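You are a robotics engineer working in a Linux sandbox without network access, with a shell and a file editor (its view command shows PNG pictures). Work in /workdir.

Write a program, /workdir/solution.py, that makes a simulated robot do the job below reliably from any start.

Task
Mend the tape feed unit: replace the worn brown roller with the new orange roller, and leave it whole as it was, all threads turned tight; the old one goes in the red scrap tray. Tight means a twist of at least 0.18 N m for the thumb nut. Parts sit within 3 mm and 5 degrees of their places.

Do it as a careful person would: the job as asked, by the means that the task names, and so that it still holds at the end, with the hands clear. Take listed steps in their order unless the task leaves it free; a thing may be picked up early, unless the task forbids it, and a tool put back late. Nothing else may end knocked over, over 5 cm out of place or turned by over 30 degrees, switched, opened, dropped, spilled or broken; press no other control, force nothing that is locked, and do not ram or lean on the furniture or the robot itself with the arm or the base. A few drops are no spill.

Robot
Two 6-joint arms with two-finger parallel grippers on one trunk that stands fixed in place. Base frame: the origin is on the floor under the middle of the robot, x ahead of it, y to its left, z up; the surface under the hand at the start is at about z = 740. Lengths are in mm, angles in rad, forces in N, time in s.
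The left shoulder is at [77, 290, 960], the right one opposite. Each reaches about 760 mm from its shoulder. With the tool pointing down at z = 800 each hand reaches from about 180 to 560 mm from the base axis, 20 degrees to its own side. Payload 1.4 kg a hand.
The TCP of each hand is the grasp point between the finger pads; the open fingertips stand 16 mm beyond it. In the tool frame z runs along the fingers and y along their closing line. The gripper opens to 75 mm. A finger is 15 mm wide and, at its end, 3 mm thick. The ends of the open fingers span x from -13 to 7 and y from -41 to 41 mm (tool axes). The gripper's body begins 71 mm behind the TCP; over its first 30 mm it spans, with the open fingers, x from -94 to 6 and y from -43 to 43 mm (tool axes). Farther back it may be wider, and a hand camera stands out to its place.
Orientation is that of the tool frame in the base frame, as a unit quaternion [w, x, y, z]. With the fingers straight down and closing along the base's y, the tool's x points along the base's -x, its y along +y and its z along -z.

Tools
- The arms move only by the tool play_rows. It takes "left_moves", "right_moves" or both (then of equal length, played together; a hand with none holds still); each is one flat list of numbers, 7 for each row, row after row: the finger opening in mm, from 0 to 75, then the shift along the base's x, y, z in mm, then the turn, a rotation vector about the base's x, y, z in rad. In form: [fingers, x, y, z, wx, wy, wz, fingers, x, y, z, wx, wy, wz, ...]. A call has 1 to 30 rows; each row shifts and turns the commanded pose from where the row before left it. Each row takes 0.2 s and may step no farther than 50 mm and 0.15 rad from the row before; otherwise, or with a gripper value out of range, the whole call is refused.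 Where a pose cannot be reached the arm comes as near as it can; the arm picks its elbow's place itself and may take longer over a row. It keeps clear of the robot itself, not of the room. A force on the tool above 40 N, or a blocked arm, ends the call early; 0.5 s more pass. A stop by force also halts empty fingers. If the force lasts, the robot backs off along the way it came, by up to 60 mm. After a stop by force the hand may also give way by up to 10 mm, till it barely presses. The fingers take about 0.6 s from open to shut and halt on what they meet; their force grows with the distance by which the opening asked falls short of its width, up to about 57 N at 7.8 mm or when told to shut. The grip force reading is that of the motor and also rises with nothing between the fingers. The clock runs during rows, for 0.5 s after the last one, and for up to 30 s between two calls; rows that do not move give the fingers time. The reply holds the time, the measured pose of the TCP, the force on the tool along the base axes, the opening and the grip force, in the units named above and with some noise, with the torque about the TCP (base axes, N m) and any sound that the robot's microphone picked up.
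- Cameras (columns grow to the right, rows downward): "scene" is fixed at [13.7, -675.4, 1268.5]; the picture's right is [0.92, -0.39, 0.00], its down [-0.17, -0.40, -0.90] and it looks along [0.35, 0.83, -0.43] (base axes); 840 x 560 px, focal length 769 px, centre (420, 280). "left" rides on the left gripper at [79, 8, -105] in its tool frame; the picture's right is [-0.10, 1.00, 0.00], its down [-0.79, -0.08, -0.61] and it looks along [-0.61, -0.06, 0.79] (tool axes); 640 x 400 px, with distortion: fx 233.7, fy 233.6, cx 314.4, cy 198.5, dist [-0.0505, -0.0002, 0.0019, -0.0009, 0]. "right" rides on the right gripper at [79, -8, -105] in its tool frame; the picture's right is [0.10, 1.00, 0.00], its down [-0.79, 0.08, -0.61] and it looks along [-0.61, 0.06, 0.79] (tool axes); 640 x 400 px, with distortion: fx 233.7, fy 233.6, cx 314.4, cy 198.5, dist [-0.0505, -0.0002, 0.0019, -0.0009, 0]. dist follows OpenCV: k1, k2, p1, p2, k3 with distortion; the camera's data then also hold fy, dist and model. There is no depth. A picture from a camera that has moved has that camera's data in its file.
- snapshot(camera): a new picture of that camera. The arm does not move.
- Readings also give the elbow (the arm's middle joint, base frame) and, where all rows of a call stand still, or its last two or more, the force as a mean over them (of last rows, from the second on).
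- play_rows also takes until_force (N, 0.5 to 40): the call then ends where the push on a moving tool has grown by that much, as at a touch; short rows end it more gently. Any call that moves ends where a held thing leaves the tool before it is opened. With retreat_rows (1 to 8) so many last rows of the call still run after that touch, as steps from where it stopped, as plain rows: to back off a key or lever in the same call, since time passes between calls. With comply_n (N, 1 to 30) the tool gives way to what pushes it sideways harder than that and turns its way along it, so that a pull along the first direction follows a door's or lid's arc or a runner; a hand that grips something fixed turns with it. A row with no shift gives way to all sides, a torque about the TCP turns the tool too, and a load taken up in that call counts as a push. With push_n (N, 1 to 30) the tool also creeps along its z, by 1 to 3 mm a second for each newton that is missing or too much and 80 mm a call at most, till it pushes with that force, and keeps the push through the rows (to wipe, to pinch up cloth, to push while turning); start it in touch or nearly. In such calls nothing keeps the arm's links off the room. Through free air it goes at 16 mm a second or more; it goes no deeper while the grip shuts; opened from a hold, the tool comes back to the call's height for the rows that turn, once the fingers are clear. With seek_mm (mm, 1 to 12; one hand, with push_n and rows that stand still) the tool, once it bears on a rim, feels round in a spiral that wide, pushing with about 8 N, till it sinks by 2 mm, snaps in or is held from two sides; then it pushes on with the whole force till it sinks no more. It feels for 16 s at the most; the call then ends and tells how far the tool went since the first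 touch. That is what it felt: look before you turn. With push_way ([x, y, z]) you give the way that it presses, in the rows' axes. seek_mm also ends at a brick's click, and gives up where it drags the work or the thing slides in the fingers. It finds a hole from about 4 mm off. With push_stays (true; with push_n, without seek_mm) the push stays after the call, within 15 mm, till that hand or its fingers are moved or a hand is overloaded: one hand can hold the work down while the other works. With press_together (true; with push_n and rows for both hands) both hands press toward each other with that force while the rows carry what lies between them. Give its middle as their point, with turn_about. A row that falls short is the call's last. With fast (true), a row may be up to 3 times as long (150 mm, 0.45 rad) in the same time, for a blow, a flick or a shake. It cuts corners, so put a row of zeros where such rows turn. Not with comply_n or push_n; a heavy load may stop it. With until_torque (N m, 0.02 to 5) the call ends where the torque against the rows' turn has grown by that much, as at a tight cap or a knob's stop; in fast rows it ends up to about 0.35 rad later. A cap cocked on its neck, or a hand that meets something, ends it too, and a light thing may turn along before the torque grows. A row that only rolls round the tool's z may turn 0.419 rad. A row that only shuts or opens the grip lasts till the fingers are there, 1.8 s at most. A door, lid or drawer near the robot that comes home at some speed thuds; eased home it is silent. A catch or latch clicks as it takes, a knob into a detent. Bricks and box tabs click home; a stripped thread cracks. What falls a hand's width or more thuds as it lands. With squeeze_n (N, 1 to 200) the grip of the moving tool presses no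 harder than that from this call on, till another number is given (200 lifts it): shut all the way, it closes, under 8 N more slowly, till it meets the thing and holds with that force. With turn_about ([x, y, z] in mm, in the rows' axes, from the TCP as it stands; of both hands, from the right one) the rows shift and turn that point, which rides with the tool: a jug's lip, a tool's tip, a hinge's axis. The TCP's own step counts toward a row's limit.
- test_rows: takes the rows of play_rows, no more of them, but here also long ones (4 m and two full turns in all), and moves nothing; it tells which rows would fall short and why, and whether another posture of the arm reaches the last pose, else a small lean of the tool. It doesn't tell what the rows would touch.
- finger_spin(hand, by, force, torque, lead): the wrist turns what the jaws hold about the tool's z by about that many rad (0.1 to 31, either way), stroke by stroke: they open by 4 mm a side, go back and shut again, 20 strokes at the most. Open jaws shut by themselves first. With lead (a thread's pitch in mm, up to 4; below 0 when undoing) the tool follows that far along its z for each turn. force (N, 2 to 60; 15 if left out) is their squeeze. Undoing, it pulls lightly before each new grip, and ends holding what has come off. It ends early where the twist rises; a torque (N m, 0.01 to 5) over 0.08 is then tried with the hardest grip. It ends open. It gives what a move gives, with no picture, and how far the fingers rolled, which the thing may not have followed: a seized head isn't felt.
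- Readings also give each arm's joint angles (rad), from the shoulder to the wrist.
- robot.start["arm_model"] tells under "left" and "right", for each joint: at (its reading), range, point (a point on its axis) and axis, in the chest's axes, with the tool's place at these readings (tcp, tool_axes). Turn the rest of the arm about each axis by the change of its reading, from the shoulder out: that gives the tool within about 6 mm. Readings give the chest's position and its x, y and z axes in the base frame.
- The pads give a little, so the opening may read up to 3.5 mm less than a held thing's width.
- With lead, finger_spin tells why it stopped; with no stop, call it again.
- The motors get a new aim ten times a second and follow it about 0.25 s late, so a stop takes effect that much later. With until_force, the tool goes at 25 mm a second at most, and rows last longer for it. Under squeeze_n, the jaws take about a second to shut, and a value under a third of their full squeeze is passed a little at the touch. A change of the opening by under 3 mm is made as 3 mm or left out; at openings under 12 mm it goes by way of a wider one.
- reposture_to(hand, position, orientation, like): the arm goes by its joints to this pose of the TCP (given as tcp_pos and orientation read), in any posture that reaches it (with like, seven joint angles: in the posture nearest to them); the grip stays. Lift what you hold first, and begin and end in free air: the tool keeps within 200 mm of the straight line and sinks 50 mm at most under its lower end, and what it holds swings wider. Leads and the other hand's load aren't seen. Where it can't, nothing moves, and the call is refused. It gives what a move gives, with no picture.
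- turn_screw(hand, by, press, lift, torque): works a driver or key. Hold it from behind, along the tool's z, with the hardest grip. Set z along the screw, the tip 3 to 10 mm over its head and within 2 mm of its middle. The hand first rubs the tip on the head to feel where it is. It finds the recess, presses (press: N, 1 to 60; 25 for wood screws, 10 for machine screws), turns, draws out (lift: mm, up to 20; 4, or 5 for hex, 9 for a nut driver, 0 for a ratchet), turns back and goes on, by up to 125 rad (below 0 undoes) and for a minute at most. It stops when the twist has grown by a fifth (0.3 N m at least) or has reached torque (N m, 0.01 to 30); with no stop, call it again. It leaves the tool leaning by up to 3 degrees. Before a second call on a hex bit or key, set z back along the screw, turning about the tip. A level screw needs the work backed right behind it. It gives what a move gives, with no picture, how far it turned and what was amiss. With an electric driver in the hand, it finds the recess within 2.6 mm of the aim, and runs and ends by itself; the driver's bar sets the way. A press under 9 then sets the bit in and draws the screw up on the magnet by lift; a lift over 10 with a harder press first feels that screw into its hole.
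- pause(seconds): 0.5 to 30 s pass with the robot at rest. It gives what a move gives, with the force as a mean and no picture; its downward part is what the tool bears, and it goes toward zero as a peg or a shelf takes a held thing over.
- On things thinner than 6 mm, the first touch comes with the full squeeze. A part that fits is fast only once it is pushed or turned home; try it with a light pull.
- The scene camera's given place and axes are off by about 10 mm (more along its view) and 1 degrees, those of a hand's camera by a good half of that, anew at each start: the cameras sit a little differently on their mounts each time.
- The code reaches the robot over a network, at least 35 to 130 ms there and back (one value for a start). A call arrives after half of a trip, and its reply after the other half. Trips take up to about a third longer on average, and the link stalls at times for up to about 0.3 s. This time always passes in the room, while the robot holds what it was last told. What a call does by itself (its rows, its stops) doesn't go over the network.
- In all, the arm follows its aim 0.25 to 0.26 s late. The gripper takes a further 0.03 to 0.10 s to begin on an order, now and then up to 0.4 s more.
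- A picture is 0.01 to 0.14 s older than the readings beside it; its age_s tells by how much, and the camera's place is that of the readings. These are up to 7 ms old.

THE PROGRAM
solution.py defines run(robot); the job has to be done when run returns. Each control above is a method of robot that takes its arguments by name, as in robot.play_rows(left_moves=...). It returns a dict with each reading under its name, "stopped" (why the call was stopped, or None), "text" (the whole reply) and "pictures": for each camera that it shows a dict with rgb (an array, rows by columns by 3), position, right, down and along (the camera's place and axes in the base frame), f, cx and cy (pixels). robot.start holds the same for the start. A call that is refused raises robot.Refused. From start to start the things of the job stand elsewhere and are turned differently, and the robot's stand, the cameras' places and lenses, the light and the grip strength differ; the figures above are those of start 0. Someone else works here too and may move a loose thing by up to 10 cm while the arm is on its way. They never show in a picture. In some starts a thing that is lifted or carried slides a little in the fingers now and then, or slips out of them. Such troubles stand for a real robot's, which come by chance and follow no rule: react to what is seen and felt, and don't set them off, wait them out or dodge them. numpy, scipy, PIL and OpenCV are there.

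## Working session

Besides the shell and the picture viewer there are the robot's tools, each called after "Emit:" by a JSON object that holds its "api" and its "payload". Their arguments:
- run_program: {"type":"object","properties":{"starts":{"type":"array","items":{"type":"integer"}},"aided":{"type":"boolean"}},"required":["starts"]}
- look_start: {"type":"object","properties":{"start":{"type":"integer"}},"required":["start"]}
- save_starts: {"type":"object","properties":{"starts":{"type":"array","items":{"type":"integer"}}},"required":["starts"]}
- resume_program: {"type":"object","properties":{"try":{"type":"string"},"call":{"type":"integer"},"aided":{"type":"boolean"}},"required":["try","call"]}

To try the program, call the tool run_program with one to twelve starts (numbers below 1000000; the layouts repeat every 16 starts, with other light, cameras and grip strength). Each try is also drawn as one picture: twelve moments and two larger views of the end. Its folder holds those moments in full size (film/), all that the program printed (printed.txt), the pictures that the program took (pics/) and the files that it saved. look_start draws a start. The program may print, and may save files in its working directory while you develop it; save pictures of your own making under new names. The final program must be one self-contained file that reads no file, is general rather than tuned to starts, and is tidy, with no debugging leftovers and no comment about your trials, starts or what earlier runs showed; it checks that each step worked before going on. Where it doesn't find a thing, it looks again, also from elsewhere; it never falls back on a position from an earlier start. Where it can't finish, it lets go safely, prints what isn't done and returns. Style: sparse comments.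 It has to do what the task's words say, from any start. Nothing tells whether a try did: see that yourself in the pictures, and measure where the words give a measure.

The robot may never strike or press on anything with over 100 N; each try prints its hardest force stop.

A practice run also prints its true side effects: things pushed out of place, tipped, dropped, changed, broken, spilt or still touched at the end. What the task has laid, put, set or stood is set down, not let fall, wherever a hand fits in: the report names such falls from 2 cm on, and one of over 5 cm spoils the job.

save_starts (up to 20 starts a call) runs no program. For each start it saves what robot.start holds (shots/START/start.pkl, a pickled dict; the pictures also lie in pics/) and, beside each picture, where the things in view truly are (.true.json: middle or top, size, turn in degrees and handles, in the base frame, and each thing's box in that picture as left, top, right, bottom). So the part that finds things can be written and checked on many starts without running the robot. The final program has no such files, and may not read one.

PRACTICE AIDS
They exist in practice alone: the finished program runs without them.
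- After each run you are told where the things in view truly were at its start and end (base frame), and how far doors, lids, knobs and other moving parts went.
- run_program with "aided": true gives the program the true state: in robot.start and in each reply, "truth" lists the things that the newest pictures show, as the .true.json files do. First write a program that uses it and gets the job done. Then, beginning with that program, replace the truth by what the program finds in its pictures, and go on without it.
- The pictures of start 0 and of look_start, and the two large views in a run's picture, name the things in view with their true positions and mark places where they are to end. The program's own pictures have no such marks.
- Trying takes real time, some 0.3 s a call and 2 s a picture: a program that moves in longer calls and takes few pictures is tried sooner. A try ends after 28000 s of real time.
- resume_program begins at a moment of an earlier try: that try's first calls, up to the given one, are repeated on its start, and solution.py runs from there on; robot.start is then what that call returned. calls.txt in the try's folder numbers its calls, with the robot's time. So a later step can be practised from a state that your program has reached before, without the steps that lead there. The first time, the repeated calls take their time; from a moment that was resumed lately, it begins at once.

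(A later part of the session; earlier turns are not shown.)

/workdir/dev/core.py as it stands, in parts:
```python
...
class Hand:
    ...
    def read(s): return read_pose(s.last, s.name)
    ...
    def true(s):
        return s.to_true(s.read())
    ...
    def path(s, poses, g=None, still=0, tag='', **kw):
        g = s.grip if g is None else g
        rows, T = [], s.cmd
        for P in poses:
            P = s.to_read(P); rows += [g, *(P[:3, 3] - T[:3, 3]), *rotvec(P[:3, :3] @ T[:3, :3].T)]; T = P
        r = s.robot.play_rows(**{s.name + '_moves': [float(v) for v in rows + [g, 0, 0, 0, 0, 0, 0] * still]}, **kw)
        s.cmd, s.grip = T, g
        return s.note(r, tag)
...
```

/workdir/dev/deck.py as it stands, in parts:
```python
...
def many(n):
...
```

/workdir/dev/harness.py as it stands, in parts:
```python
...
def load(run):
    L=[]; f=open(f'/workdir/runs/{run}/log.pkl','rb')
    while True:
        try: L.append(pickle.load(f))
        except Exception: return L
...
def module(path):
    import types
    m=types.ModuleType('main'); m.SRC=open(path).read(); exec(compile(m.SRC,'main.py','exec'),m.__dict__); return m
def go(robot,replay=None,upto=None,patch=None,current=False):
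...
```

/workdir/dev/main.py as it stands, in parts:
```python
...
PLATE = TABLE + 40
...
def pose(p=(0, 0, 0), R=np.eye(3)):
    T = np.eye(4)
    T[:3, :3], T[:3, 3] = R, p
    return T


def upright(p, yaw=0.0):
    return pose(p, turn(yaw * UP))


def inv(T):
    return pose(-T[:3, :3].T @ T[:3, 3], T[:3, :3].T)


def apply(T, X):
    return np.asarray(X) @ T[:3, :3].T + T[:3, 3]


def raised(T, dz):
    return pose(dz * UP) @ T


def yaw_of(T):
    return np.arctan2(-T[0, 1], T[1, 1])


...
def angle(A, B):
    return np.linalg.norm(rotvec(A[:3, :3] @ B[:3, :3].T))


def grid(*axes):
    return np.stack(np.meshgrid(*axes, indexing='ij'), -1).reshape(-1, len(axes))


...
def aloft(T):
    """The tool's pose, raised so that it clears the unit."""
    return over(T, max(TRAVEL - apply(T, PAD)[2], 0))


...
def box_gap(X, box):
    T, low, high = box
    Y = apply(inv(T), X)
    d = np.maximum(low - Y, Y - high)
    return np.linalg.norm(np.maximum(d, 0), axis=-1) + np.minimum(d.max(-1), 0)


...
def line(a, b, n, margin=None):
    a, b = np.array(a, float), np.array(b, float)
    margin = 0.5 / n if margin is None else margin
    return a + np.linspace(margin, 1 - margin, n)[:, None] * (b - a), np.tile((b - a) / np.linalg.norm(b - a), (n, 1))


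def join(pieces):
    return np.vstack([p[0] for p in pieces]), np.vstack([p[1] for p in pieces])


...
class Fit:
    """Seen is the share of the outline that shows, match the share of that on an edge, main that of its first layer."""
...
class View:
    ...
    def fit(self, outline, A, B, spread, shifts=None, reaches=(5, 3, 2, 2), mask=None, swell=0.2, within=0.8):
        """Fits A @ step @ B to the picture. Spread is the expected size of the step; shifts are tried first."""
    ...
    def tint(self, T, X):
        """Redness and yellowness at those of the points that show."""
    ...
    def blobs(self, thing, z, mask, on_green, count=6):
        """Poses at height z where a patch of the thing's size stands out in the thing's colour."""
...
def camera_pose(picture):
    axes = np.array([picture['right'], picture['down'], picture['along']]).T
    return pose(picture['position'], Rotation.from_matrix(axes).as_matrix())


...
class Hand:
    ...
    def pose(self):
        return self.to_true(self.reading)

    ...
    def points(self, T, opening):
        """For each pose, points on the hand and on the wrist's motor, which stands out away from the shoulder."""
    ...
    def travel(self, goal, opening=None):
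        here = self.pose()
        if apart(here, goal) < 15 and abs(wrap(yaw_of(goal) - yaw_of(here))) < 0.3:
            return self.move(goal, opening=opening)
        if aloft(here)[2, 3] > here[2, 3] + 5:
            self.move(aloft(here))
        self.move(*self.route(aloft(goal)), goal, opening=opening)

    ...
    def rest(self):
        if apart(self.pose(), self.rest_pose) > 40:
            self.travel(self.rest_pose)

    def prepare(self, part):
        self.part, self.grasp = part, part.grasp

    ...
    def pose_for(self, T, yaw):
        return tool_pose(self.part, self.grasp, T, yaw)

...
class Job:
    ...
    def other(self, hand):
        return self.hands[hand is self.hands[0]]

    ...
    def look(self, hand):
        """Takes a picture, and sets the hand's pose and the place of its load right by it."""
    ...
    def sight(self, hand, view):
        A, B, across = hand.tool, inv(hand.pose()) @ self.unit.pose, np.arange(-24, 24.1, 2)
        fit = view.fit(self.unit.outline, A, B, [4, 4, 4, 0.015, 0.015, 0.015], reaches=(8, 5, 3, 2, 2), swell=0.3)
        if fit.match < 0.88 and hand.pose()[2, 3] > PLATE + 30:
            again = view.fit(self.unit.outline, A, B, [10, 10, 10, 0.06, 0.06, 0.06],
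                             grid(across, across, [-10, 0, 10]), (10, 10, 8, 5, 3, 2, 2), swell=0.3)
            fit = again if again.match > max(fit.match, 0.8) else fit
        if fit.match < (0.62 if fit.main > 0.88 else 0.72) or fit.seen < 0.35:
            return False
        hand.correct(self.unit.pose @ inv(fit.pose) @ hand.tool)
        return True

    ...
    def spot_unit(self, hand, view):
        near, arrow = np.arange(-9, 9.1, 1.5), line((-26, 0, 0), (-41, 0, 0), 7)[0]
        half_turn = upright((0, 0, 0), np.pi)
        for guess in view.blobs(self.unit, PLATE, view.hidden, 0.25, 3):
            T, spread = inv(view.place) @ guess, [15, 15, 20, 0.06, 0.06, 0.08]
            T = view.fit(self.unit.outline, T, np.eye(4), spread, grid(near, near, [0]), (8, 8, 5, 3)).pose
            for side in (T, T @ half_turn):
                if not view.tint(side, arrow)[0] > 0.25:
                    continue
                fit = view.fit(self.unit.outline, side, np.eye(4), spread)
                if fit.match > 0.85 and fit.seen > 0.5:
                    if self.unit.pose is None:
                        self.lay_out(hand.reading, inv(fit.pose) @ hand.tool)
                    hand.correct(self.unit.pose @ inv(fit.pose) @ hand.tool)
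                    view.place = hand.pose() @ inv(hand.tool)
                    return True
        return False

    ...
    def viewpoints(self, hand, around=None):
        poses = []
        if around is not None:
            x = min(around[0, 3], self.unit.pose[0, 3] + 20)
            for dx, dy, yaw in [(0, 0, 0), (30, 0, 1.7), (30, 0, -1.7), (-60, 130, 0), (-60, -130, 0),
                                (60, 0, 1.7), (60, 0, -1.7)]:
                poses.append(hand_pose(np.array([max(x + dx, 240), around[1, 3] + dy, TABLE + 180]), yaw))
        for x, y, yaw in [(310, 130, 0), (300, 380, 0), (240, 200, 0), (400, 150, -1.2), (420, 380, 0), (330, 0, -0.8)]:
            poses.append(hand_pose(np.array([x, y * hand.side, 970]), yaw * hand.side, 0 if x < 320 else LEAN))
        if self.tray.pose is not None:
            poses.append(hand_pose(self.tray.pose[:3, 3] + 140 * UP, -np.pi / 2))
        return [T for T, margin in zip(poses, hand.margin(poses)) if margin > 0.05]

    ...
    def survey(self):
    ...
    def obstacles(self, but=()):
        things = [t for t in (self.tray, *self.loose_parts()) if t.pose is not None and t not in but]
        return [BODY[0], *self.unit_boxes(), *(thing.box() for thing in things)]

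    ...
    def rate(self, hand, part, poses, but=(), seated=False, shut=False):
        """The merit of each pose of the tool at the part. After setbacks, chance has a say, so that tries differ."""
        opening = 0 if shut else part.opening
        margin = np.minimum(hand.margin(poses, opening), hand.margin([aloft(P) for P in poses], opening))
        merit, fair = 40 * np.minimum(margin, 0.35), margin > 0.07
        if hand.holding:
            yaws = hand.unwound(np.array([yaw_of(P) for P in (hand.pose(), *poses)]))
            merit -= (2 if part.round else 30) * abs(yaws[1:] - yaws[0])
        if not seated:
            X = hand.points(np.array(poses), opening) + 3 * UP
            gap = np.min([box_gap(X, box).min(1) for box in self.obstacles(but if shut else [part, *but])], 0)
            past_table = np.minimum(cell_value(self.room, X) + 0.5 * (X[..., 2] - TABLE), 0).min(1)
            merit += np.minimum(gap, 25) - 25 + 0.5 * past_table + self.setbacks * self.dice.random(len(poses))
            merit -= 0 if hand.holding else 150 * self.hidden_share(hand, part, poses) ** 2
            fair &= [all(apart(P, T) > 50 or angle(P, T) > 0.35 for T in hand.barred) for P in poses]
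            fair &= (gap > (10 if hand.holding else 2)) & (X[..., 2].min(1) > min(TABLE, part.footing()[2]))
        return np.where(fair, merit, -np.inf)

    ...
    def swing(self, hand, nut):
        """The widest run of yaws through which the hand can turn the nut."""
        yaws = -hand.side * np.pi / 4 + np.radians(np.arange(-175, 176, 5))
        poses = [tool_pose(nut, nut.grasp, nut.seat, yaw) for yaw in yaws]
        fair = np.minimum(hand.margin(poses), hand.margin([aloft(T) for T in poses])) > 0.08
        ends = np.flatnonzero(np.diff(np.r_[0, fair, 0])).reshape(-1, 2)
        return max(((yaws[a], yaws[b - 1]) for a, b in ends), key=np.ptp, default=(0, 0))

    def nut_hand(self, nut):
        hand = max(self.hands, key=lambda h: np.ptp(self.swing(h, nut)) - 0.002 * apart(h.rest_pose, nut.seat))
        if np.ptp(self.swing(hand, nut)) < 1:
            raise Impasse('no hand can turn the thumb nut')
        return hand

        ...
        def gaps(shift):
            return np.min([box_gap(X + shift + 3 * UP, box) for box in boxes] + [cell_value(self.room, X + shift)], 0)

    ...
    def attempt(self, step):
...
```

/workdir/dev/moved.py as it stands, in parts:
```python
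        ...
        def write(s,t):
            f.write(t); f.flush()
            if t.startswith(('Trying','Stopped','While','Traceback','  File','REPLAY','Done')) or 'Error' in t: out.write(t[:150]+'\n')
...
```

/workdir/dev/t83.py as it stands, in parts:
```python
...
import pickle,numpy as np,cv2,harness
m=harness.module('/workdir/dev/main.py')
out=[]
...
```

View /workdir/runs/069_start355/film.png

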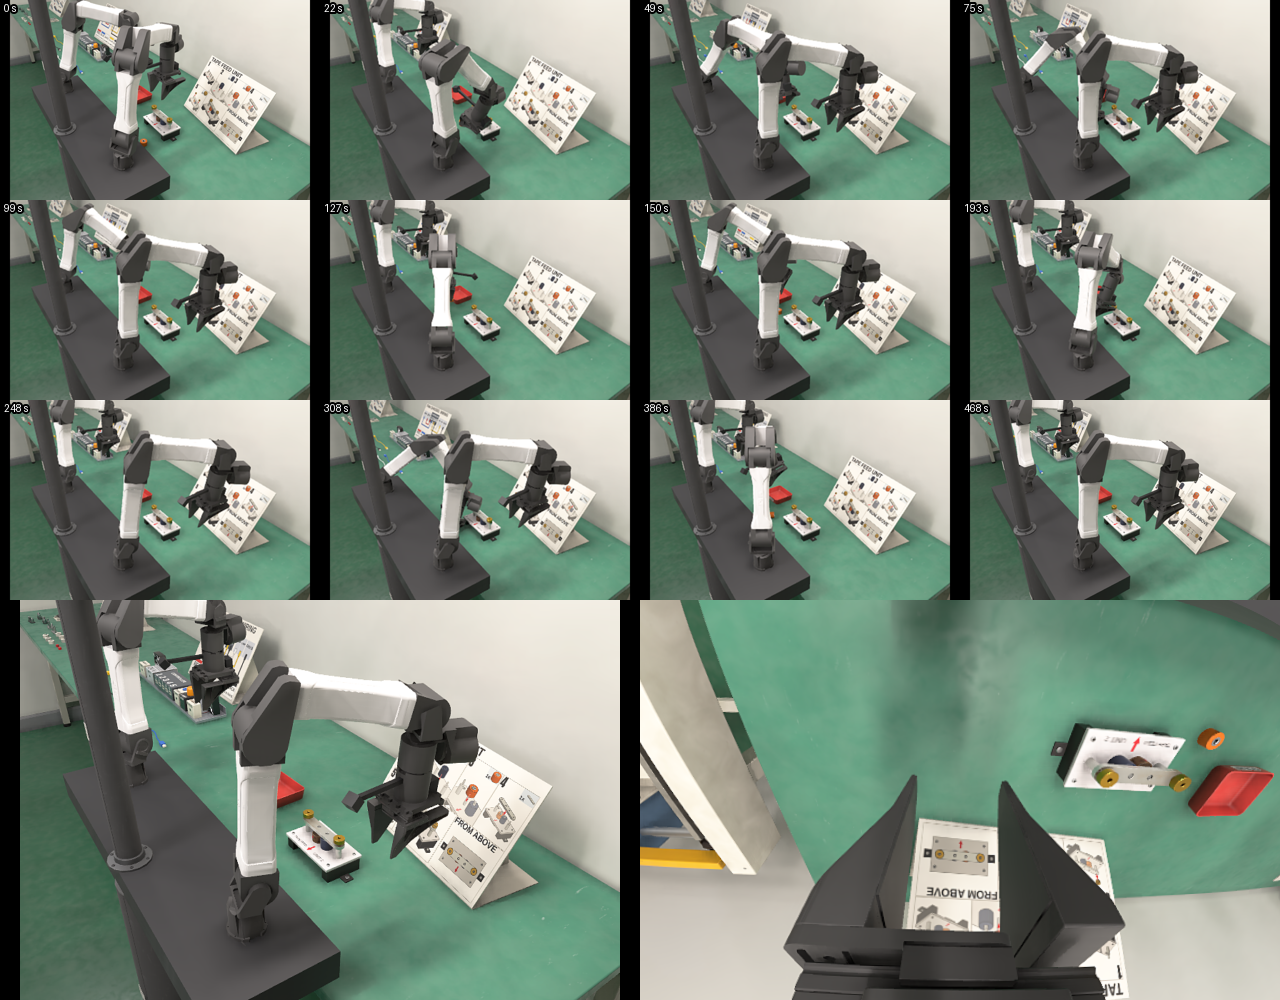

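```bash
cd /workdir && sed -n 1,60p runs/069_start338/details.txt | cut -c1-200 | sed -n 28,60p; tail -12 runs/069_start355/details.txt | cut -c1-200
```

```text
#24 32.9 l move pad [238.5 162.6 864.2] yaw 1 F [ 0.  -1.  -1.6] tq 0.01 g 45.6  
#25 look  unit 0.90(0.83)/0.73 sighted True shift [-8.4  3.9  1.9] [2.2 0.2 1.3]
#26 35.4 l move<travel pad [301.8 382.7 970.9] yaw 0 F [-3.6  0.2 -1.9] tq -0.02 g 45.6  
Trying: relocated to [[176.0, 162.0, 751.0]] edge 148 off 10.9
#27 38.5 l move<travel pad [195.3  80.3 863.9] yaw 30 F [-1.3  0.6  0.5] tq -0.03 g 45.6  
#28 look find<close_in<pick unit 0.90(0.85)/0.65 sighted True shift [-6.8  5.2  2.1] [2.4 0.3 1.6]
     spot orange roller True [67] roll 0.79(0.76)/1.00 roll 0.62(0.57)/1.00 roll 0.62(0.57)/1.00 [-191.5   98.4  -37.8] err [-0.5 -0.1  2.2] tilt 0/0
#29 41.5 l move<travel pad [245.9 162.7 863.6] yaw 16 F [-3.7  1.5  1. ] tq 0.03 g 45.6  
#30 look find<close_in<pick unit 0.98(0.95)/0.60 sighted True shift [-7.9  5.9 -0.8] [ 2.1 -0.2  0.7]
     spot orange roller True [13] roll 0.93(0.87)/1.00 roll 0.48(0.46)/1.00 roll 0.45(0.45)/1.00 [-190.1   97.9  -40.2] err [ 0.9 -0.6 -0.2] tilt 0/0
#31 42.5 l move<travel pad [245.8 163.9 863.7] yaw 15 F [ 4.2 -0.4 -2.6] tq -0.02 g 45.6  
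#32 44.1 l move<travel pad [186.7 168.6 780.4] yaw 15 F [-0.9  1.   3.9] tq 0.08 g 45.4  
#33 look close_in<pick<shift  sighted False shift [-7.9  5.9 -0.8] [ 2.1 -0.2  0.7]
     spot orange roller True roll 1.00(0.99)/1.00 [-191.7   98.2  -39.4] err [-0.7 -0.3  0.6] tilt 0/0
#34 46.2 l move<close_in pad [185.7 167.1 776.5] yaw 15 F [ 4.3 -0.2  3.4] tq 0.12 g 45.6 stopped in row 3 (left hand): the force on the tool passed its limit at 54 N (the readings are from after the 
Trying again: the left hand met something.
#35 47.9 l move<recover pad [191.9 167.6 866.2] yaw 15 F [ 0.1 -0.2 -2.4] tq 0.02 g 45.6  
#36 50.1 l move<travel pad [244.6 167.3 868.1] yaw 0 F [ 3.7 -0.5 -1.3] tq -0.01 g 45.6  
#37 look find<close_in<pick unit 0.93(0.88)/0.88 sighted True shift [-9.3  6.8  0.7] [ 1.8 -0.3  1.5]
     spot orange roller True roll 1.00(0.99)/1.00 [-191.    98.7  -39.8] err [-0.   0.2  0.2] tilt 0/0
#38 51.8 l move<travel pad [185.8 169.3 781.2] yaw -0 F [0.2 2.  2.3] tq -0.08 g 45.6  
#39 look close_in<pick<shift  sighted False shift [-9.3  6.8  0.7] [ 1.8 -0.3  1.5]
     spot orange roller False [6] roll 0.00(0.00)/0.00 roll 0.00(0.00)/0.00 roll 0.00(0.00)/0.00  
#40 53.2 l move<close_in pad [170.6 168.7 763.1] yaw -0 F [0.1 1.1 1.9] tq -0.07 g 45.6  
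#41 54.5 l move<close_in pad [165.1 166.8 751.2] yaw -0 F [1.1 0.3 1.7] tq -0.06 g 45.6  
#42 55.9 l shut<pick pad [164.5 166.8 751.3] yaw 0 F [-0.9  0.   0.4] tq 0.0 g 30.8  
#43 57.9 l move<pick pad [247.2 164.1 863.5] yaw 1 F [-3.5  1.3 -0.3] tq 0.06 g 30.8  
#44 59.4 l move<travel pad [296.3 217.  864. ] yaw 15 F [-3.2  0.3  0.5] tq 0.03 g 30.8  
#45 look park<shift<fetch roll 1.00(0.99)/0.70 unit 0.97(0.95)/0.99 sighted True shift [-8.   5.6  0.3] [1.7 0.3 1.3] grasp [-3.   0.2 -0. ] [ -0.  -24.4 -86. ] load [-62.6 146.9  74. ] 10.2 err [-0.5
#46 61.5 l move<set_down pad [297.2 217.6 760.7] yaw 15 F [-1.9 -1.   2. ] tq 0.0 g 30.8  
#47 62.2 l sink<set_down pad [296.9 218.1 756.5] yaw 15 F [-2.6  0.   2.5] tq 0.03 g 30.8  
#48 63.0 l sink<set_down pad [297.4 218.1 753.7] yaw 15 F [-0.5  0.   2. ] tq 0.04 g 30.8  
#49 63.8 l sink<set_down pad [297.3 218.4 750.5] yaw 15 F [-4.  -0.7  1.7] tq 0.05 g 30.8  
#297 456.5 l sink<set_down pad [321.8  79.  756.9] yaw -120 F [0.5 0.2 1.9] tq 0.0 g 30.7  
#298 457.4 l sink<set_down pad [321.8  78.8 754.1] yaw -120 F [0.7 0.4 1.7] tq 0.01 g 30.7  
#299 458.2 l sink<set_down pad [321.5  79.  752.9] yaw -120 F [-0.8  0.8  6. ] tq -0.04 g 30.7  
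#300 459.0 l sink<set_down pad [321.7  79.5 752.3] yaw -120 F [-1.8  1.5 13.8] tq -0.09 g 30.7  
#301 459.9 l sink<set_down pad [321.9  79.5 753. ] yaw -120 F [ 1.  -1.6  3.5] tq -0.02 g 30.7  
#302 461.1 l release<set_down pad [321.5  79.2 752.3] yaw -120 F [-0.2  0.4  2.5] tq -0.01 g 45.8  
#303 462.6 l move<set_down pad [320.   80.5 864.1] yaw -120 F [ 0.3  0.2 -3.3] tq -0.01 g 45.8  
#304 look find<park unit 0.69(0.60)/0.70 unit 0.80(0.75)/0.68 sighted True shift [-6.1 -0.2 -2. ] [-2.  -4.   4.4]
     spot orange roller True [13] roll 1.00(0.92)/1.00 roll 0.52(0.48)/1.00 roll 0.51(0.46)/1.00 [-45.8 165.3 -43.8] 
#305 463.9 l move<travel pad [321.6  85.9 863.7] yaw -121 F [ 0.2  0.8 -1.8] tq -0.04 g 45.8  
#306 468.3 l move<travel pad [301.2 380.7 970.3] yaw -0 F [-3.9  0.2 -2.1] tq 0.01 g 45.8  
wall 549.4230473041534
```

```bash
cd /workdir && cat > dev/t85.py <<'E'
import sys; sys.path.insert(0,'/workdir/dev')
import harness, deck, numpy as np, io, contextlib
with contextlib.redirect_stdout(io.StringIO()):
    rec=harness.go(None,'069_start338',33,patch=deck.many(4))
m,s=rec.m,rec.job; h=s.hands[0]
L=harness.load('069_start338'); print(L[34][2]['stopped']); print(L[34][1]); print(s.unit.pose[:3,3], s.tray.pose[:3,3])
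for dz in (0,-8,-16,-28):
    T=m.raised(h.pose(),dz); X=h.points(T[None],46)[0]
    for i,b in enumerate(s.obstacles([s.new])+[(np.eye(4),(0,-900,0),(900,900,740))]):
        g=m.box_gap(X,b)
        if g.min()<25: print(dz,i,b[1:],g.min().round(1),X[g.argmin()],m.apply(m.inv(T),X[g.argmin()]))
E
python dev/t85.py
```

```text
stopped in row 3 (left hand): the force on the tool passed its limit at 54 N (the readings are from after the stop); the commanded pose is now the measured one
{'left_moves': [46.0, -5.19403, -0.44021, -5.6606, -0.00105, 0.0001, 0.00198, 46.0, -4.76268, -0.0, -6.5, 0.0, -0.0, -0.0, 46.0, -4.76268, 0.0, -6.5, 0.0, 0.0, 0.0]}
[356.1  68.3 780. ] [405.8 370.4 737.5]
0 0 ((-300, -600, 792), (162.0, 600, 865)) 15.0 [175.4 193.5 785.3] [ 5.8 26.9 10. ]
0 1 ((-50, -85, -40), (50, 85, 0)) 2.1 [305.5 155.4 777.2] [-94. -43. -50.]
0 10 (array([-13., -75.,  -0.]), array([13., 75.,  8.])) 21.5 [333.2 162.4 818.2] [ -94.  -43. -100.]
0 12 (array([-12.5, -12.5,  -0. ]), array([12.5, 12.5, 16. ])) 16.2 [374.7 157.1 838.8] [-114.   -58.6 -139.2]
-8 0 ((-300, -600, 792), (162.0, 600, 865)) 19.1 [178.8 195.6 782.9] [ 5.8 28.1  3.1]
-8 1 ((-50, -85, -40), (50, 85, 0)) 2.1 [305.5 155.4 769.2] [-94. -43. -50.]
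-8 10 (array([-13., -75.,  -0.]), array([13., 75.,  8.])) 19.6 [374.7 157.1 830.8] [-114.   -58.6 -139.2]
-8 12 (array([-12.5, -12.5,  -0. ]), array([12.5, 12.5, 16. ])) 14.9 [378.9 148.  843.3] [-108.3  -68.4 -150.5]
-16 0 ((-300, -600, 792), (162.0, 600, 865)) 23.3 [182.3 197.7 780.6] [ 5.9 29.3 -3.7]
-16 1 ((-50, -85, -40), (50, 85, 0)) 2.1 [305.5 155.4 761.2] [-94. -43. -50.]
-16 10 (array([-13., -75.,  -0.]), array([13., 75.,  8.])) 15.6 [374.7 157.1 822.8] [-114.   -58.6 -139.2]
-16 12 (array([-12.5, -12.5,  -0. ]), array([12.5, 12.5, 16. ])) 11.6 [378.9 148.  835.3] [-108.3  -68.4 -150.5]
-16 14 ((0, -900, 0), (900, 900, 740)) 17.4 [193.8 144.  757.4] [ -5.3 -25.7  16.5]
-28 1 ((-50, -85, -40), (50, 85, 0)) 2.1 [305.5 155.4 749.2] [-94. -43. -50.]
-28 5 ((-7, 55.0, 0), (7, 69.0, 30.0)) 22.9 [374.7 157.1 810.8] [-114.   -58.6 -139.2]
-28 7 ((-3, 59.0, 0), (3, 65.0, 47.0)) 21.0 [366.7 152.5 830.8] [ -95.4  -60.9 -150.5]
-28 10 (array([-13., -75.,  -0.]), array([13., 75.,  8.])) 12.1 [378.9 148.  823.3] [-108.3  -68.4 -150.5]
-28 12 (array([-12.5, -12.5,  -0. ]), array([12.5, 12.5, 16. ])) 9.7 [366.7 152.5 830.8] [ -95.4  -60.9 -150.5]
-28 14 ((0, -900, 0), (900, 900, 740)) 5.4 [193.8 144.  745.4] [ -5.3 -25.7  16.5]
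```

```bash
cd /workdir && python - <<'E'
s=open('dev/main.py').read()
a="""            gap = np.min([box_gap(X, box).min(1) for box in self.obstacles(but if shut else [part, *but])], 0)
"""
b="""            gaps = np.min([box_gap(X, box) for box in self.obstacles(but if shut else [part, *but])], 0)
            gap, far = gaps.min(1), np.linalg.norm(X[0] - poses[0][:3, 3], axis=1) > 80
            merit -= 30 * np.maximum(9 - gaps[:, far].min(1), 0)  # the hand's place is less sure far from the pads
"""
assert s.count(a)==1; s=s.replace(a,b)
a="again.match > max(fit.match, 0.8)"; assert s.count(a)==1; s=s.replace(a,"again.match > max(fit.match + 0.05, 0.8)")
open('dev/main.py','w').write(s)
E
ls runs/066_start348 runs/066_start348/pics | head -40; head -5 runs/066_start348/printed.txt; head -30 runs/066_start348/calls.txt | cut -c1-150
```

```text
runs/066_start348:
calls.txt
film
film.png
pics
printed.txt
solution.py

runs/066_start348/pics:
000_left.json
000_left.png
000_right.json
000_right.png
000_scene.json
000_scene.png
002_right.json
002_right.png
005_right.json
005_right.png
007_left.json
007_left.png
010_left.json
010_left.png
012_left.json
012_left.png
015_left.json
015_left.png
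017_left.json
017_left.png
020_left.json
020_left.png
022_left.json
022_left.png
026_right.json
026_right.png
029_right.json
029_right.png
031_left.json
031_left.png
034_left.json
Trying again: the left camera does not find the unit.
Done: find the unit, the new roller and the tray.
Done: take the first thumb nut off.
Done: take the second thumb nut off.
Done: take the bridge off.
1 1.6 s play_rows
2 1.6 s snapshot
3 6.2 s play_rows
4 6.3 s snapshot
5 7.7 s play_rows
6 7.8 s snapshot
7 11.3 s play_rows
8 11.4 s snapshot
9 14.4 s play_rows
10 14.4 s snapshot
11 18.5 s play_rows
12 18.6 s snapshot
13 22.2 s play_rows
14 22.3 s snapshot
15 26.5 s play_rows
16 26.6 s snapshot
17 30.0 s play_rows
18 30.1 s snapshot
19 31.9 s play_rows
20 34.3 s play_rows
21 34.4 s snapshot
22 37.8 s play_rows
23 37.9 s snapshot
24 41.5 s play_rows
25 41.6 s snapshot
26 45.0 s play_rows
27 45.1 s snapshot
28 48.1 s play_rows
29 48.2 s snapshot
30 52.2 s play_rows
```

```bash
cd /workdir && python - <<'E'
import cv2,glob,numpy as np
F=sorted(glob.glob('runs/066_start348/pics/0[0-4]*_left.png'))[:14]; print([f[-12:] for f in F])
I=[cv2.putText(cv2.resize(cv2.imread(f),(480,300)),f[-12:-9],(5,20),0,.7,(0,0,255),2) for f in F[:12]]
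cv2.imwrite('dev/m348.png',np.vstack([np.hstack(I[i:i+3]) for i in range(0,12,3)]))
E
cat runs/066_start348/pics/007_left.json | head -30; ls dev/*.py | tr '\n' ' '
```

```text
['000_left.png', '007_left.png', '010_left.png', '012_left.png', '015_left.png', '017_left.png', '020_left.png', '022_left.png', '031_left.png', '034_left.png', '036_left.png', '039_left.png', '041_left.png']
{"position": [228.9, 135.1, 1083.5], "right": [0.0942, 0.9955, 0.0067], "down": [0.7863, -0.0785, 0.6129], "along": [0.6107, -0.0524, -0.7901], "f": 233.7, "cx": 314.4, "cy": 198.5, "fy": 233.6, "dist": [-0.0505, -0.0002, 0.0019, -0.0009, 0], "model": "radial", "age_s": 0.016}dev/ba_fing.py dev/ba_unit.py dev/ba_unit2.py dev/cache.py dev/cache2.py dev/core.py dev/cv.py dev/deck.py dev/drops.py dev/errm.py dev/exp.py dev/harness.py dev/kin.py dev/kin2.py dev/lib.py dev/main.py dev/main_018.py dev/main_019.py dev/main_020b.py dev/main_023b.py dev/main_025.py dev/main_026.py dev/main_034.py dev/main_041.py dev/main_042.py dev/main_043.py dev/main_044.py dev/main_059.py dev/main_064.py dev/mont.py dev/moved.py dev/new.py dev/pm.py dev/probe_body.py dev/probe_loose.py dev/probe_low.py dev/probe_twist.py dev/raw.py dev/shapes.py dev/shove.py dev/show.py dev/t1.py dev/t10.py dev/t11.py dev/t12.py dev/t13.py dev/t14.py dev/t2.py dev/t20.py dev/t21.py dev/t22.py dev/t23.py dev/t24.py dev/t25.py dev/t26.py dev/t27.py dev/t3.py dev/t30.py dev/t31.py dev/t32.py dev/t33.py dev/t34.py dev/t35.py dev/t36.py dev/t37.py dev/t38.py dev/t39.py dev/t4.py dev/t40.py dev/t41.py dev/t42.py dev/t43.py dev/t44.py dev/t45.py dev/t46.py dev/t47.py dev/t48.py dev/t49.py dev/t5.py dev/t50.py dev/t51.py dev/t52.py dev/t53.py dev/t54.py dev/t55.py dev/t56.py dev/t57.py dev/t58.py dev/t59.py dev/t6.py dev/t60.py dev/t61.py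 dev/t62.py dev/t63.py dev/t64.py dev/t65.py dev/t66.py dev/t7.py dev/t70.py dev/t71.py dev/t72.py dev/t73.py dev/t74.py dev/t75.py dev/t8.py dev/t80.py dev/t81.py dev/t82.py dev/t83.py dev/t84.py dev/t85.py dev/t9.py dev/trk.py dev/vis0.py dev/vis1.py dev/wrapper.py 
```

View /workdir/dev/m348.png

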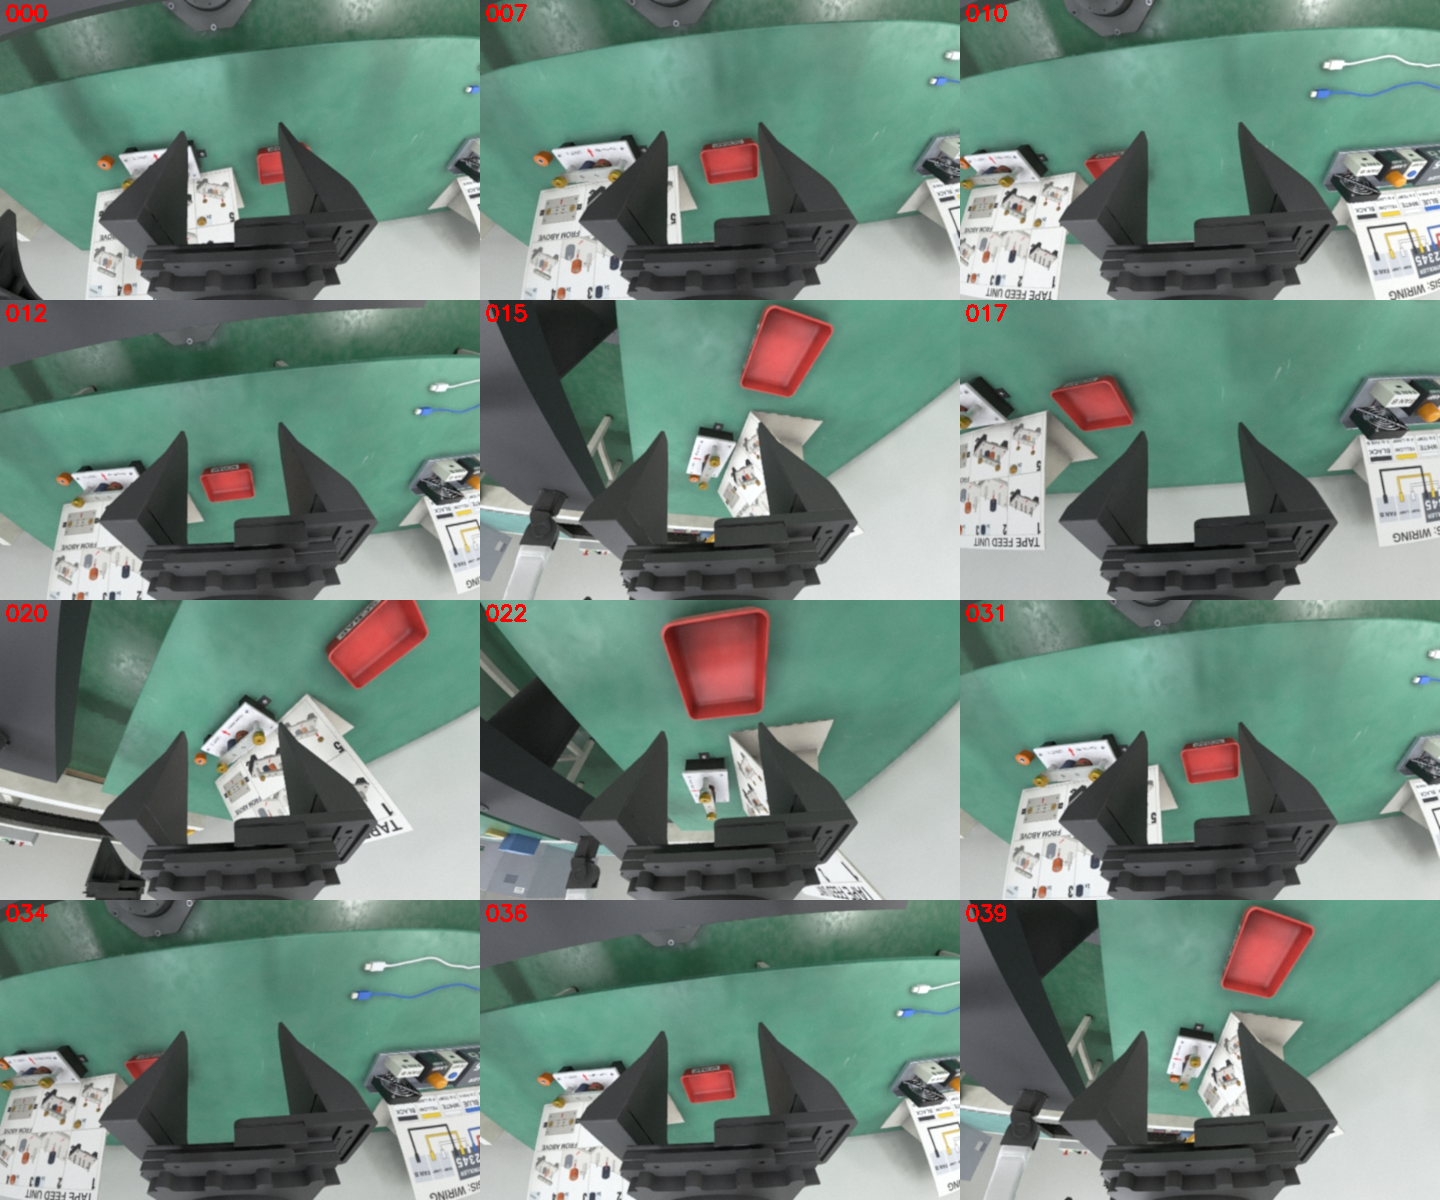

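```bash
cd /workdir && cat > dev/t86.py <<'E'
import sys,json,glob,cv2,numpy as np; sys.path.insert(0,'/workdir/dev')
import harness
m=harness.module('/workdir/dev/main.py')
def pic(f):
    p=json.load(open(f[:-4]+'.json')); p['rgb']=cv2.imread(f)[...,::-1].copy(); return p
run=sys.argv[1]
import pickle
st=harness.load('069_start355')[0][2]
class R: start=st
job=m.Job(R); h=job.hands[0]
for f in sorted(glob.glob(f'runs/{run}/pics/0[0-4]*_left.png'))[1:13]:
    p=pic(f); h.picture=lambda: (setattr(h,'reading',m.camera_pose(p)@h.mount),p)[1]
    job.unit.pose=None
    view=job.look(h)
    if view is None: print(f,'no calib'); continue
    near, arrow = np.arange(-9, 9.1, 1.5), m.line((-26, 0, 0), (-41, 0, 0), 7)[0]; out=[]
    for guess in view.blobs(job.unit, m.PLATE, view.hidden, 0.25, 3):
        T, spread = m.inv(view.place) @ guess, [15, 15, 20, 0.06, 0.06, 0.08]
        T = view.fit(job.unit.outline, T, np.eye(4), spread, m.grid(near, near, [0]), (8, 8, 5, 3)).pose
        for side in (T, T @ m.upright((0,0,0),np.pi)):
            t=view.tint(side, arrow)[0]; fit = view.fit(job.unit.outline, side, np.eye(4), spread)
            out.append(f'{guess[:2,3]} {np.degrees(m.yaw_of(guess)):.0f} t{t:.2f} m{fit.match:.2f}/{fit.seen:.2f}')
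    print(f[-12:],h.reading[:3,3],' | '.join(out))
E
python dev/t86.py 066_start348
```

```text
007_left.png [307.3 128.4 978.7] [590. -10.] -82 t0.06 m0.44/0.40 | [590. -10.] -82 tnan m0.60/0.33 | [670.  -12.5] -90 tnan m0.34/0.32 | [670.  -12.5] -90 tnan m0.34/0.35 | [ 510.  -117.5] -90 tnan m0.53/0.57 | [ 510.  -117.5] -90 t0.02 m0.53/0.64
010_left.png [297.3 381.8 982.2] [587.5  22.5] -90 tnan m0.41/0.56 | [587.5  22.5] -90 t0.04 m0.41/0.63 | [ 465. -120.] -0 t0.32 m0.83/1.00 | [ 465. -120.] -0 t0.15 m0.87/1.00 | [ 415. -200.] -0 tnan m0.16/0.58 | [ 415. -200.] -0 t0.03 m0.16/0.65
012_left.png [237.5 199.  980.4] [477.5 -95. ] -0 t0.02 m0.39/0.45 | [477.5 -95. ] -0 tnan m0.52/0.38 | [ 477.5 -175. ] -0 t0.39 m0.78/0.61 | [ 477.5 -175. ] -0 t0.01 m0.85/0.57 | [ 555. -215.] -0 t0.01 m0.36/0.47 | [ 555. -215.] -0 tnan m0.47/0.41
015_left.png [399.1 153.4 982.4] [ 480. -150.] -0 t0.27 m0.85/1.00 | [ 480. -150.] -0 t0.14 m0.87/1.00 | [610.   0.] -82 t0.06 m0.49/1.00 | [610.   0.] -82 tnan m0.55/1.00 | [ 480. -230.] -0 t0.00 m0.34/1.00 | [ 480. -230.] -0 t0.04 m0.36/1.00
017_left.png [414.  379.7 981.4] [547.5 192.5] -90 t0.68 m0.40/0.75 | [547.5 192.5] -90 t0.70 m0.43/0.73 | [ 465.  -102.5] 7 tnan m0.85/0.57 | [ 465.  -102.5] 7 t0.19 m0.85/0.63 | [600.   32.5] -82 t0.06 m0.46/1.00 | [600.   32.5] -82 t0.05 m0.52/1.00
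020_left.png [326.7   3.1 978.6] [ 507.5 -127.5] 82 t0.02 m0.50/0.73 | [ 507.5 -127.5] 82 t0.04 m0.44/0.73 | [677.5 -20. ] -90 t-0.06 m0.20/1.00 | [677.5 -20. ] -90 t0.04 m0.21/1.00 | [595. -20.] -90 t0.05 m0.42/0.84 | [595. -20.] -90 t0.04 m0.48/0.82
022_left.png [509.1 173.2 893.1] [ 602.5 -162.5] 7 t0.04 m0.43/0.57 | [ 602.5 -162.5] 7 tnan m0.52/0.47 | [592.5 -82.5] 7 t0.04 m0.33/0.57 | [592.5 -82.5] 7 tnan m0.40/0.48 | [ 437.5 -100. ] -90 t-0.02 m0.59/0.66 | [ 437.5 -100. ] -90 t-0.24 m0.66/0.61
031_left.png [308.5 129.5 978.5] [587.5 -12.5] -82 t0.07 m0.47/0.41 | [587.5 -12.5] -82 tnan m0.62/0.35 | [670.  -12.5] -90 tnan m0.37/0.33 | [670.  -12.5] -90 tnan m0.37/0.37 | [ 507.5 -115. ] -90 tnan m0.57/0.57 | [ 507.5 -115. ] -90 t0.01 m0.57/0.64
034_left.png [295.9 380.7 980.2] [582.5  17.5] 82 t0.04 m0.40/0.64 | [582.5  17.5] 82 tnan m0.40/0.57 | [ 467.5 -120. ] -0 t0.26 m0.83/1.00 | [ 467.5 -120. ] -0 t0.12 m0.87/1.00 | [ 417.5 -197.5] -0 tnan m0.19/0.57 | [ 417.5 -197.5] -0 t0.02 m0.19/0.64
036_left.png [236.8 197.5 980.1] [475.  -97.5] -0 t0.02 m0.38/0.44 | [475.  -97.5] -0 tnan m0.51/0.37 | [ 477.5 -177.5] -0 t0.40 m0.81/0.60 | [ 477.5 -177.5] -0 tnan m0.86/0.55 | [ 555.  -222.5] -0 t0.01 m0.43/0.55 | [ 555.  -222.5] -0 tnan m0.53/0.50
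039_left.png [396.5 153.4 981.6] [ 477.5 -150. ] -0 t0.27 m0.86/1.00 | [ 477.5 -150. ] -0 t0.14 m0.88/1.00 | [610.   -2.5] -82 t0.07 m0.47/1.00 | [610.   -2.5] -82 tnan m0.53/1.00 | [ 480. -230.] -0 t0.07 m0.40/1.00 | [ 480. -230.] -0 t0.02 m0.43/1.00
041_left.png [305.3 365.8 971. ] [582.5  17.5] 82 t0.04 m0.40/0.64 | [582.5  17.5] 82 tnan m0.40/0.57 | [ 465. -120.] -0 t0.27 m0.83/1.00 | [ 465. -120.] -0 t0.12 m0.86/1.00 | [ 417.5 -197.5] -0 t-0.44 m0.13/0.72 | [ 417.5 -197.5] -0 t0.16 m0.15/0.71
```

```bash
cd /workdir && cat > dev/t87.py <<'E'
import glob,json,re,collections,numpy as np
R=collections.defaultdict(list)
for d in sorted(glob.glob('runs/0[4-6]*_start*')):
    n=int(d.split('start')[1]); P=[]
    for f in sorted(glob.glob(d+'/pics/*.json')):
        if '/000_' in f or 'true' in f: continue
        p=json.load(open(f))
        if p['position'][2]<1060: break
        P.append(f.split('_')[-1][0])
        if len(P)>14: break
    if P: R[n%16].append(''.join(P))
for k in sorted(R): print(k,collections.Counter(R[k]))
E
python dev/t87.py; python - <<'E'
import glob,json
for s in range(16):
    for d in glob.glob(f'/workdir/shots/{s}/pics/*scene*.true.json')+glob.glob(f'/workdir/shots/{s}/*scene*.true.json'):
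        t=json.load(open(d)); t=t if isinstance(t,list) else t.get('things',t)
        print(s,[(x['name'][:8],x.get('centre',x.get('middle'))) for x in t if x['name'] in('bearing bridge','red scrap tray','orange roller')])
E
```

```text
0 Counter({'rrll': 12, 'lrrl': 1})
1 Counter({'rrlllll': 7, 'rrrrrlllll': 1})
2 Counter({'rrll': 13})
3 Counter({'rrll': 12})
4 Counter({'rrll': 10})
5 Counter({'rrll': 10, 'lrrl': 2})
6 Counter({'rrll': 7, 'rrrll': 1})
7 Counter({'rrll': 9})
8 Counter({'rrll': 8})
9 Counter({'rrll': 7})
10 Counter({'rrll': 5, 'rrllll': 2, 'rrlll': 1})
11 Counter({'rrll': 11})
12 Counter({'rrlllll': 5, 'rrll': 4})
13 Counter({'rrll': 9})
14 Counter({'rrlllll': 4, 'rrrrrlllll': 4, 'rrrrrlll': 1})
15 Counter({'rrll': 13})
0 [('orange r', [273.0, 4.0, 751.0]), ('bearing ', [367.0, -37.0, 814.0]), ('red scra', [417.0, 263.0, 757.0])]
1 [('orange r', [363.0, -53.0, 751.0]), ('bearing ', [467.0, 13.0, 814.0]), ('red scra', [517.0, 313.0, 757.0])]
2 [('orange r', [226.0, 15.0, 751.0]), ('bearing ', [367.0, 63.0, 814.0]), ('red scra', [417.0, 363.0, 757.0])]
3 [('orange r', [237.0, -138.0, 751.0]), ('bearing ', [367.0, -87.0, 814.0]), ('red scra', [417.0, 213.0, 757.0])]
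4 [('orange r', [284.0, -74.0, 751.0]), ('bearing ', [367.0, 13.0, 814.0]), ('red scra', [417.0, 313.0, 757.0])]
5 [('orange r', [273.0, -149.0, 751.0]), ('bearing ', [367.0, -87.0, 814.0]), ('red scra', [417.0, 213.0, 757.0])]
6 [('orange r', [352.0, -196.0, 751.0]), ('bearing ', [417.0, -37.0, 814.0]), ('red scra', [467.0, 263.0, 757.0])]
7 [('orange r', [370.0, -294.0, 751.0]), ('bearing ', [417.0, 13.0, 814.0]), ('red scra', [467.0, 313.0, 757.0])]
8 [('orange r', [366.0, -224.0, 751.0]), ('bearing ', [417.0, -87.0, 814.0]), ('red scra', [467.0, 213.0, 757.0])]
9 [('orange r', [274.0, -220.0, 751.0]), ('bearing ', [367.0, -37.0, 814.0]), ('red scra', [417.0, 263.0, 757.0])]
10 [('orange r', [362.0, -219.0, 751.0]), ('bearing ', [417.0, -37.0, 814.0]), ('red scra', [467.0, 263.0, 757.0])]
11 [('orange r', [290.0, -173.0, 751.0]), ('bearing ', [367.0, -37.0, 814.0]), ('red scra', [417.0, 263.0, 757.0])]
12 [('orange r', [453.0, -289.0, 751.0]), ('bearing ', [467.0, -137.0, 814.0]), ('red scra', [517.0, 163.0, 757.0])]
13 [('orange r', [427.0, -425.0, 751.0]), ('bearing ', [467.0, -87.0, 814.0]), ('red scra', [517.0, 213.0, 757.0])]
14 [('orange r', [331.0, -33.0, 751.0]), ('bearing ', [467.0, 13.0, 814.0]), ('red scra', [517.0, 313.0, 757.0])]
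15 [('orange r', [215.0, 18.0, 751.0]), ('bearing ', [367.0, 63.0, 814.0]), ('red scra', [417.0, 363.0, 757.0])]
```

```bash
cd /workdir && python - <<'E'
s=open('dev/main.py').read()
def rep(a,b):
    global s
    assert s.count(a)==1,a; s=s.replace(a,b)
rep("view.blobs(self.unit, PLATE, view.hidden, 0.25, 3)","view.blobs(self.unit, PLATE, view.hidden, 0.25)")
rep("if fit.match > 0.85 and fit.seen > 0.5:","if fit.match > (0.76 if self.setbacks else 0.85) and fit.seen > 0.5:")
rep("""        for x, y, yaw in [(310, 130, 0), (300, 380, 0), (240, 200, 0), (400, 150, -1.2), (420, 380, 0), (330, 0, -0.8)]:
""","""        for x, y, yaw in [(310, 130, 0), (385, 60, 0), (300, 380, 0), (240, 200, 0), (400, 150, -1.2), (420, 380, 0),
                          (330, 0, -0.8)]:
""")
open('dev/main.py','w').write(s)
E
cat > dev/survey.py <<'E'
"""Dev only: the survey, then one look from over each nut."""
import numpy as np
def patch(m,rec):
    def run(s):
        su=m.Job.spot_unit; log=[]
        def spy(s,h,v):
            r=su(s,h,v); f=max([f for o,f in v.__dict__.get('fits',[]) if getattr(getattr(o,'__self__',None),'name','')==s.unit.name],key=lambda f:f.match,default=m.Fit(None))
            log.append(f'{h.name[0]}{"+" if r else "-"}{f.match:.2f}/{f.seen:.2f}'); return r
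        m.Job.spot_unit=spy
        s.attempt(s.survey)
        tr=[t for t in rec.start['truth'] if t['name']=='bearing bridge']
        for nut in s.nuts:
            h=s.nut_hand(nut); s.other(h).rest(); h.prepare(nut); low,high=s.swing(h,nut)
            h.travel(m.aloft(h.pose_for(nut.seat,low)),40); old=h.pose(); v=s.look(h)
            log.append(f'{h.name[0]} {v.sighted} {np.linalg.norm(old[:3,3]-h.pose()[:3,3]):.0f}mm {np.degrees(m.angle(old,h.pose())):.1f}deg')
        print('Trying:',' '.join(log),s.unit.pose[:2,3]-(tr[0]['centre'][:2] if tr else 0),int(s.table.sum()))
    m.Job.run=run
E
cat > solution.py <<'E'
import sys; sys.path.insert(0,'/workdir/dev')
import harness, survey
def run(robot): harness.go(robot,patch=survey.patch)
E
```

```text
(no output)
```

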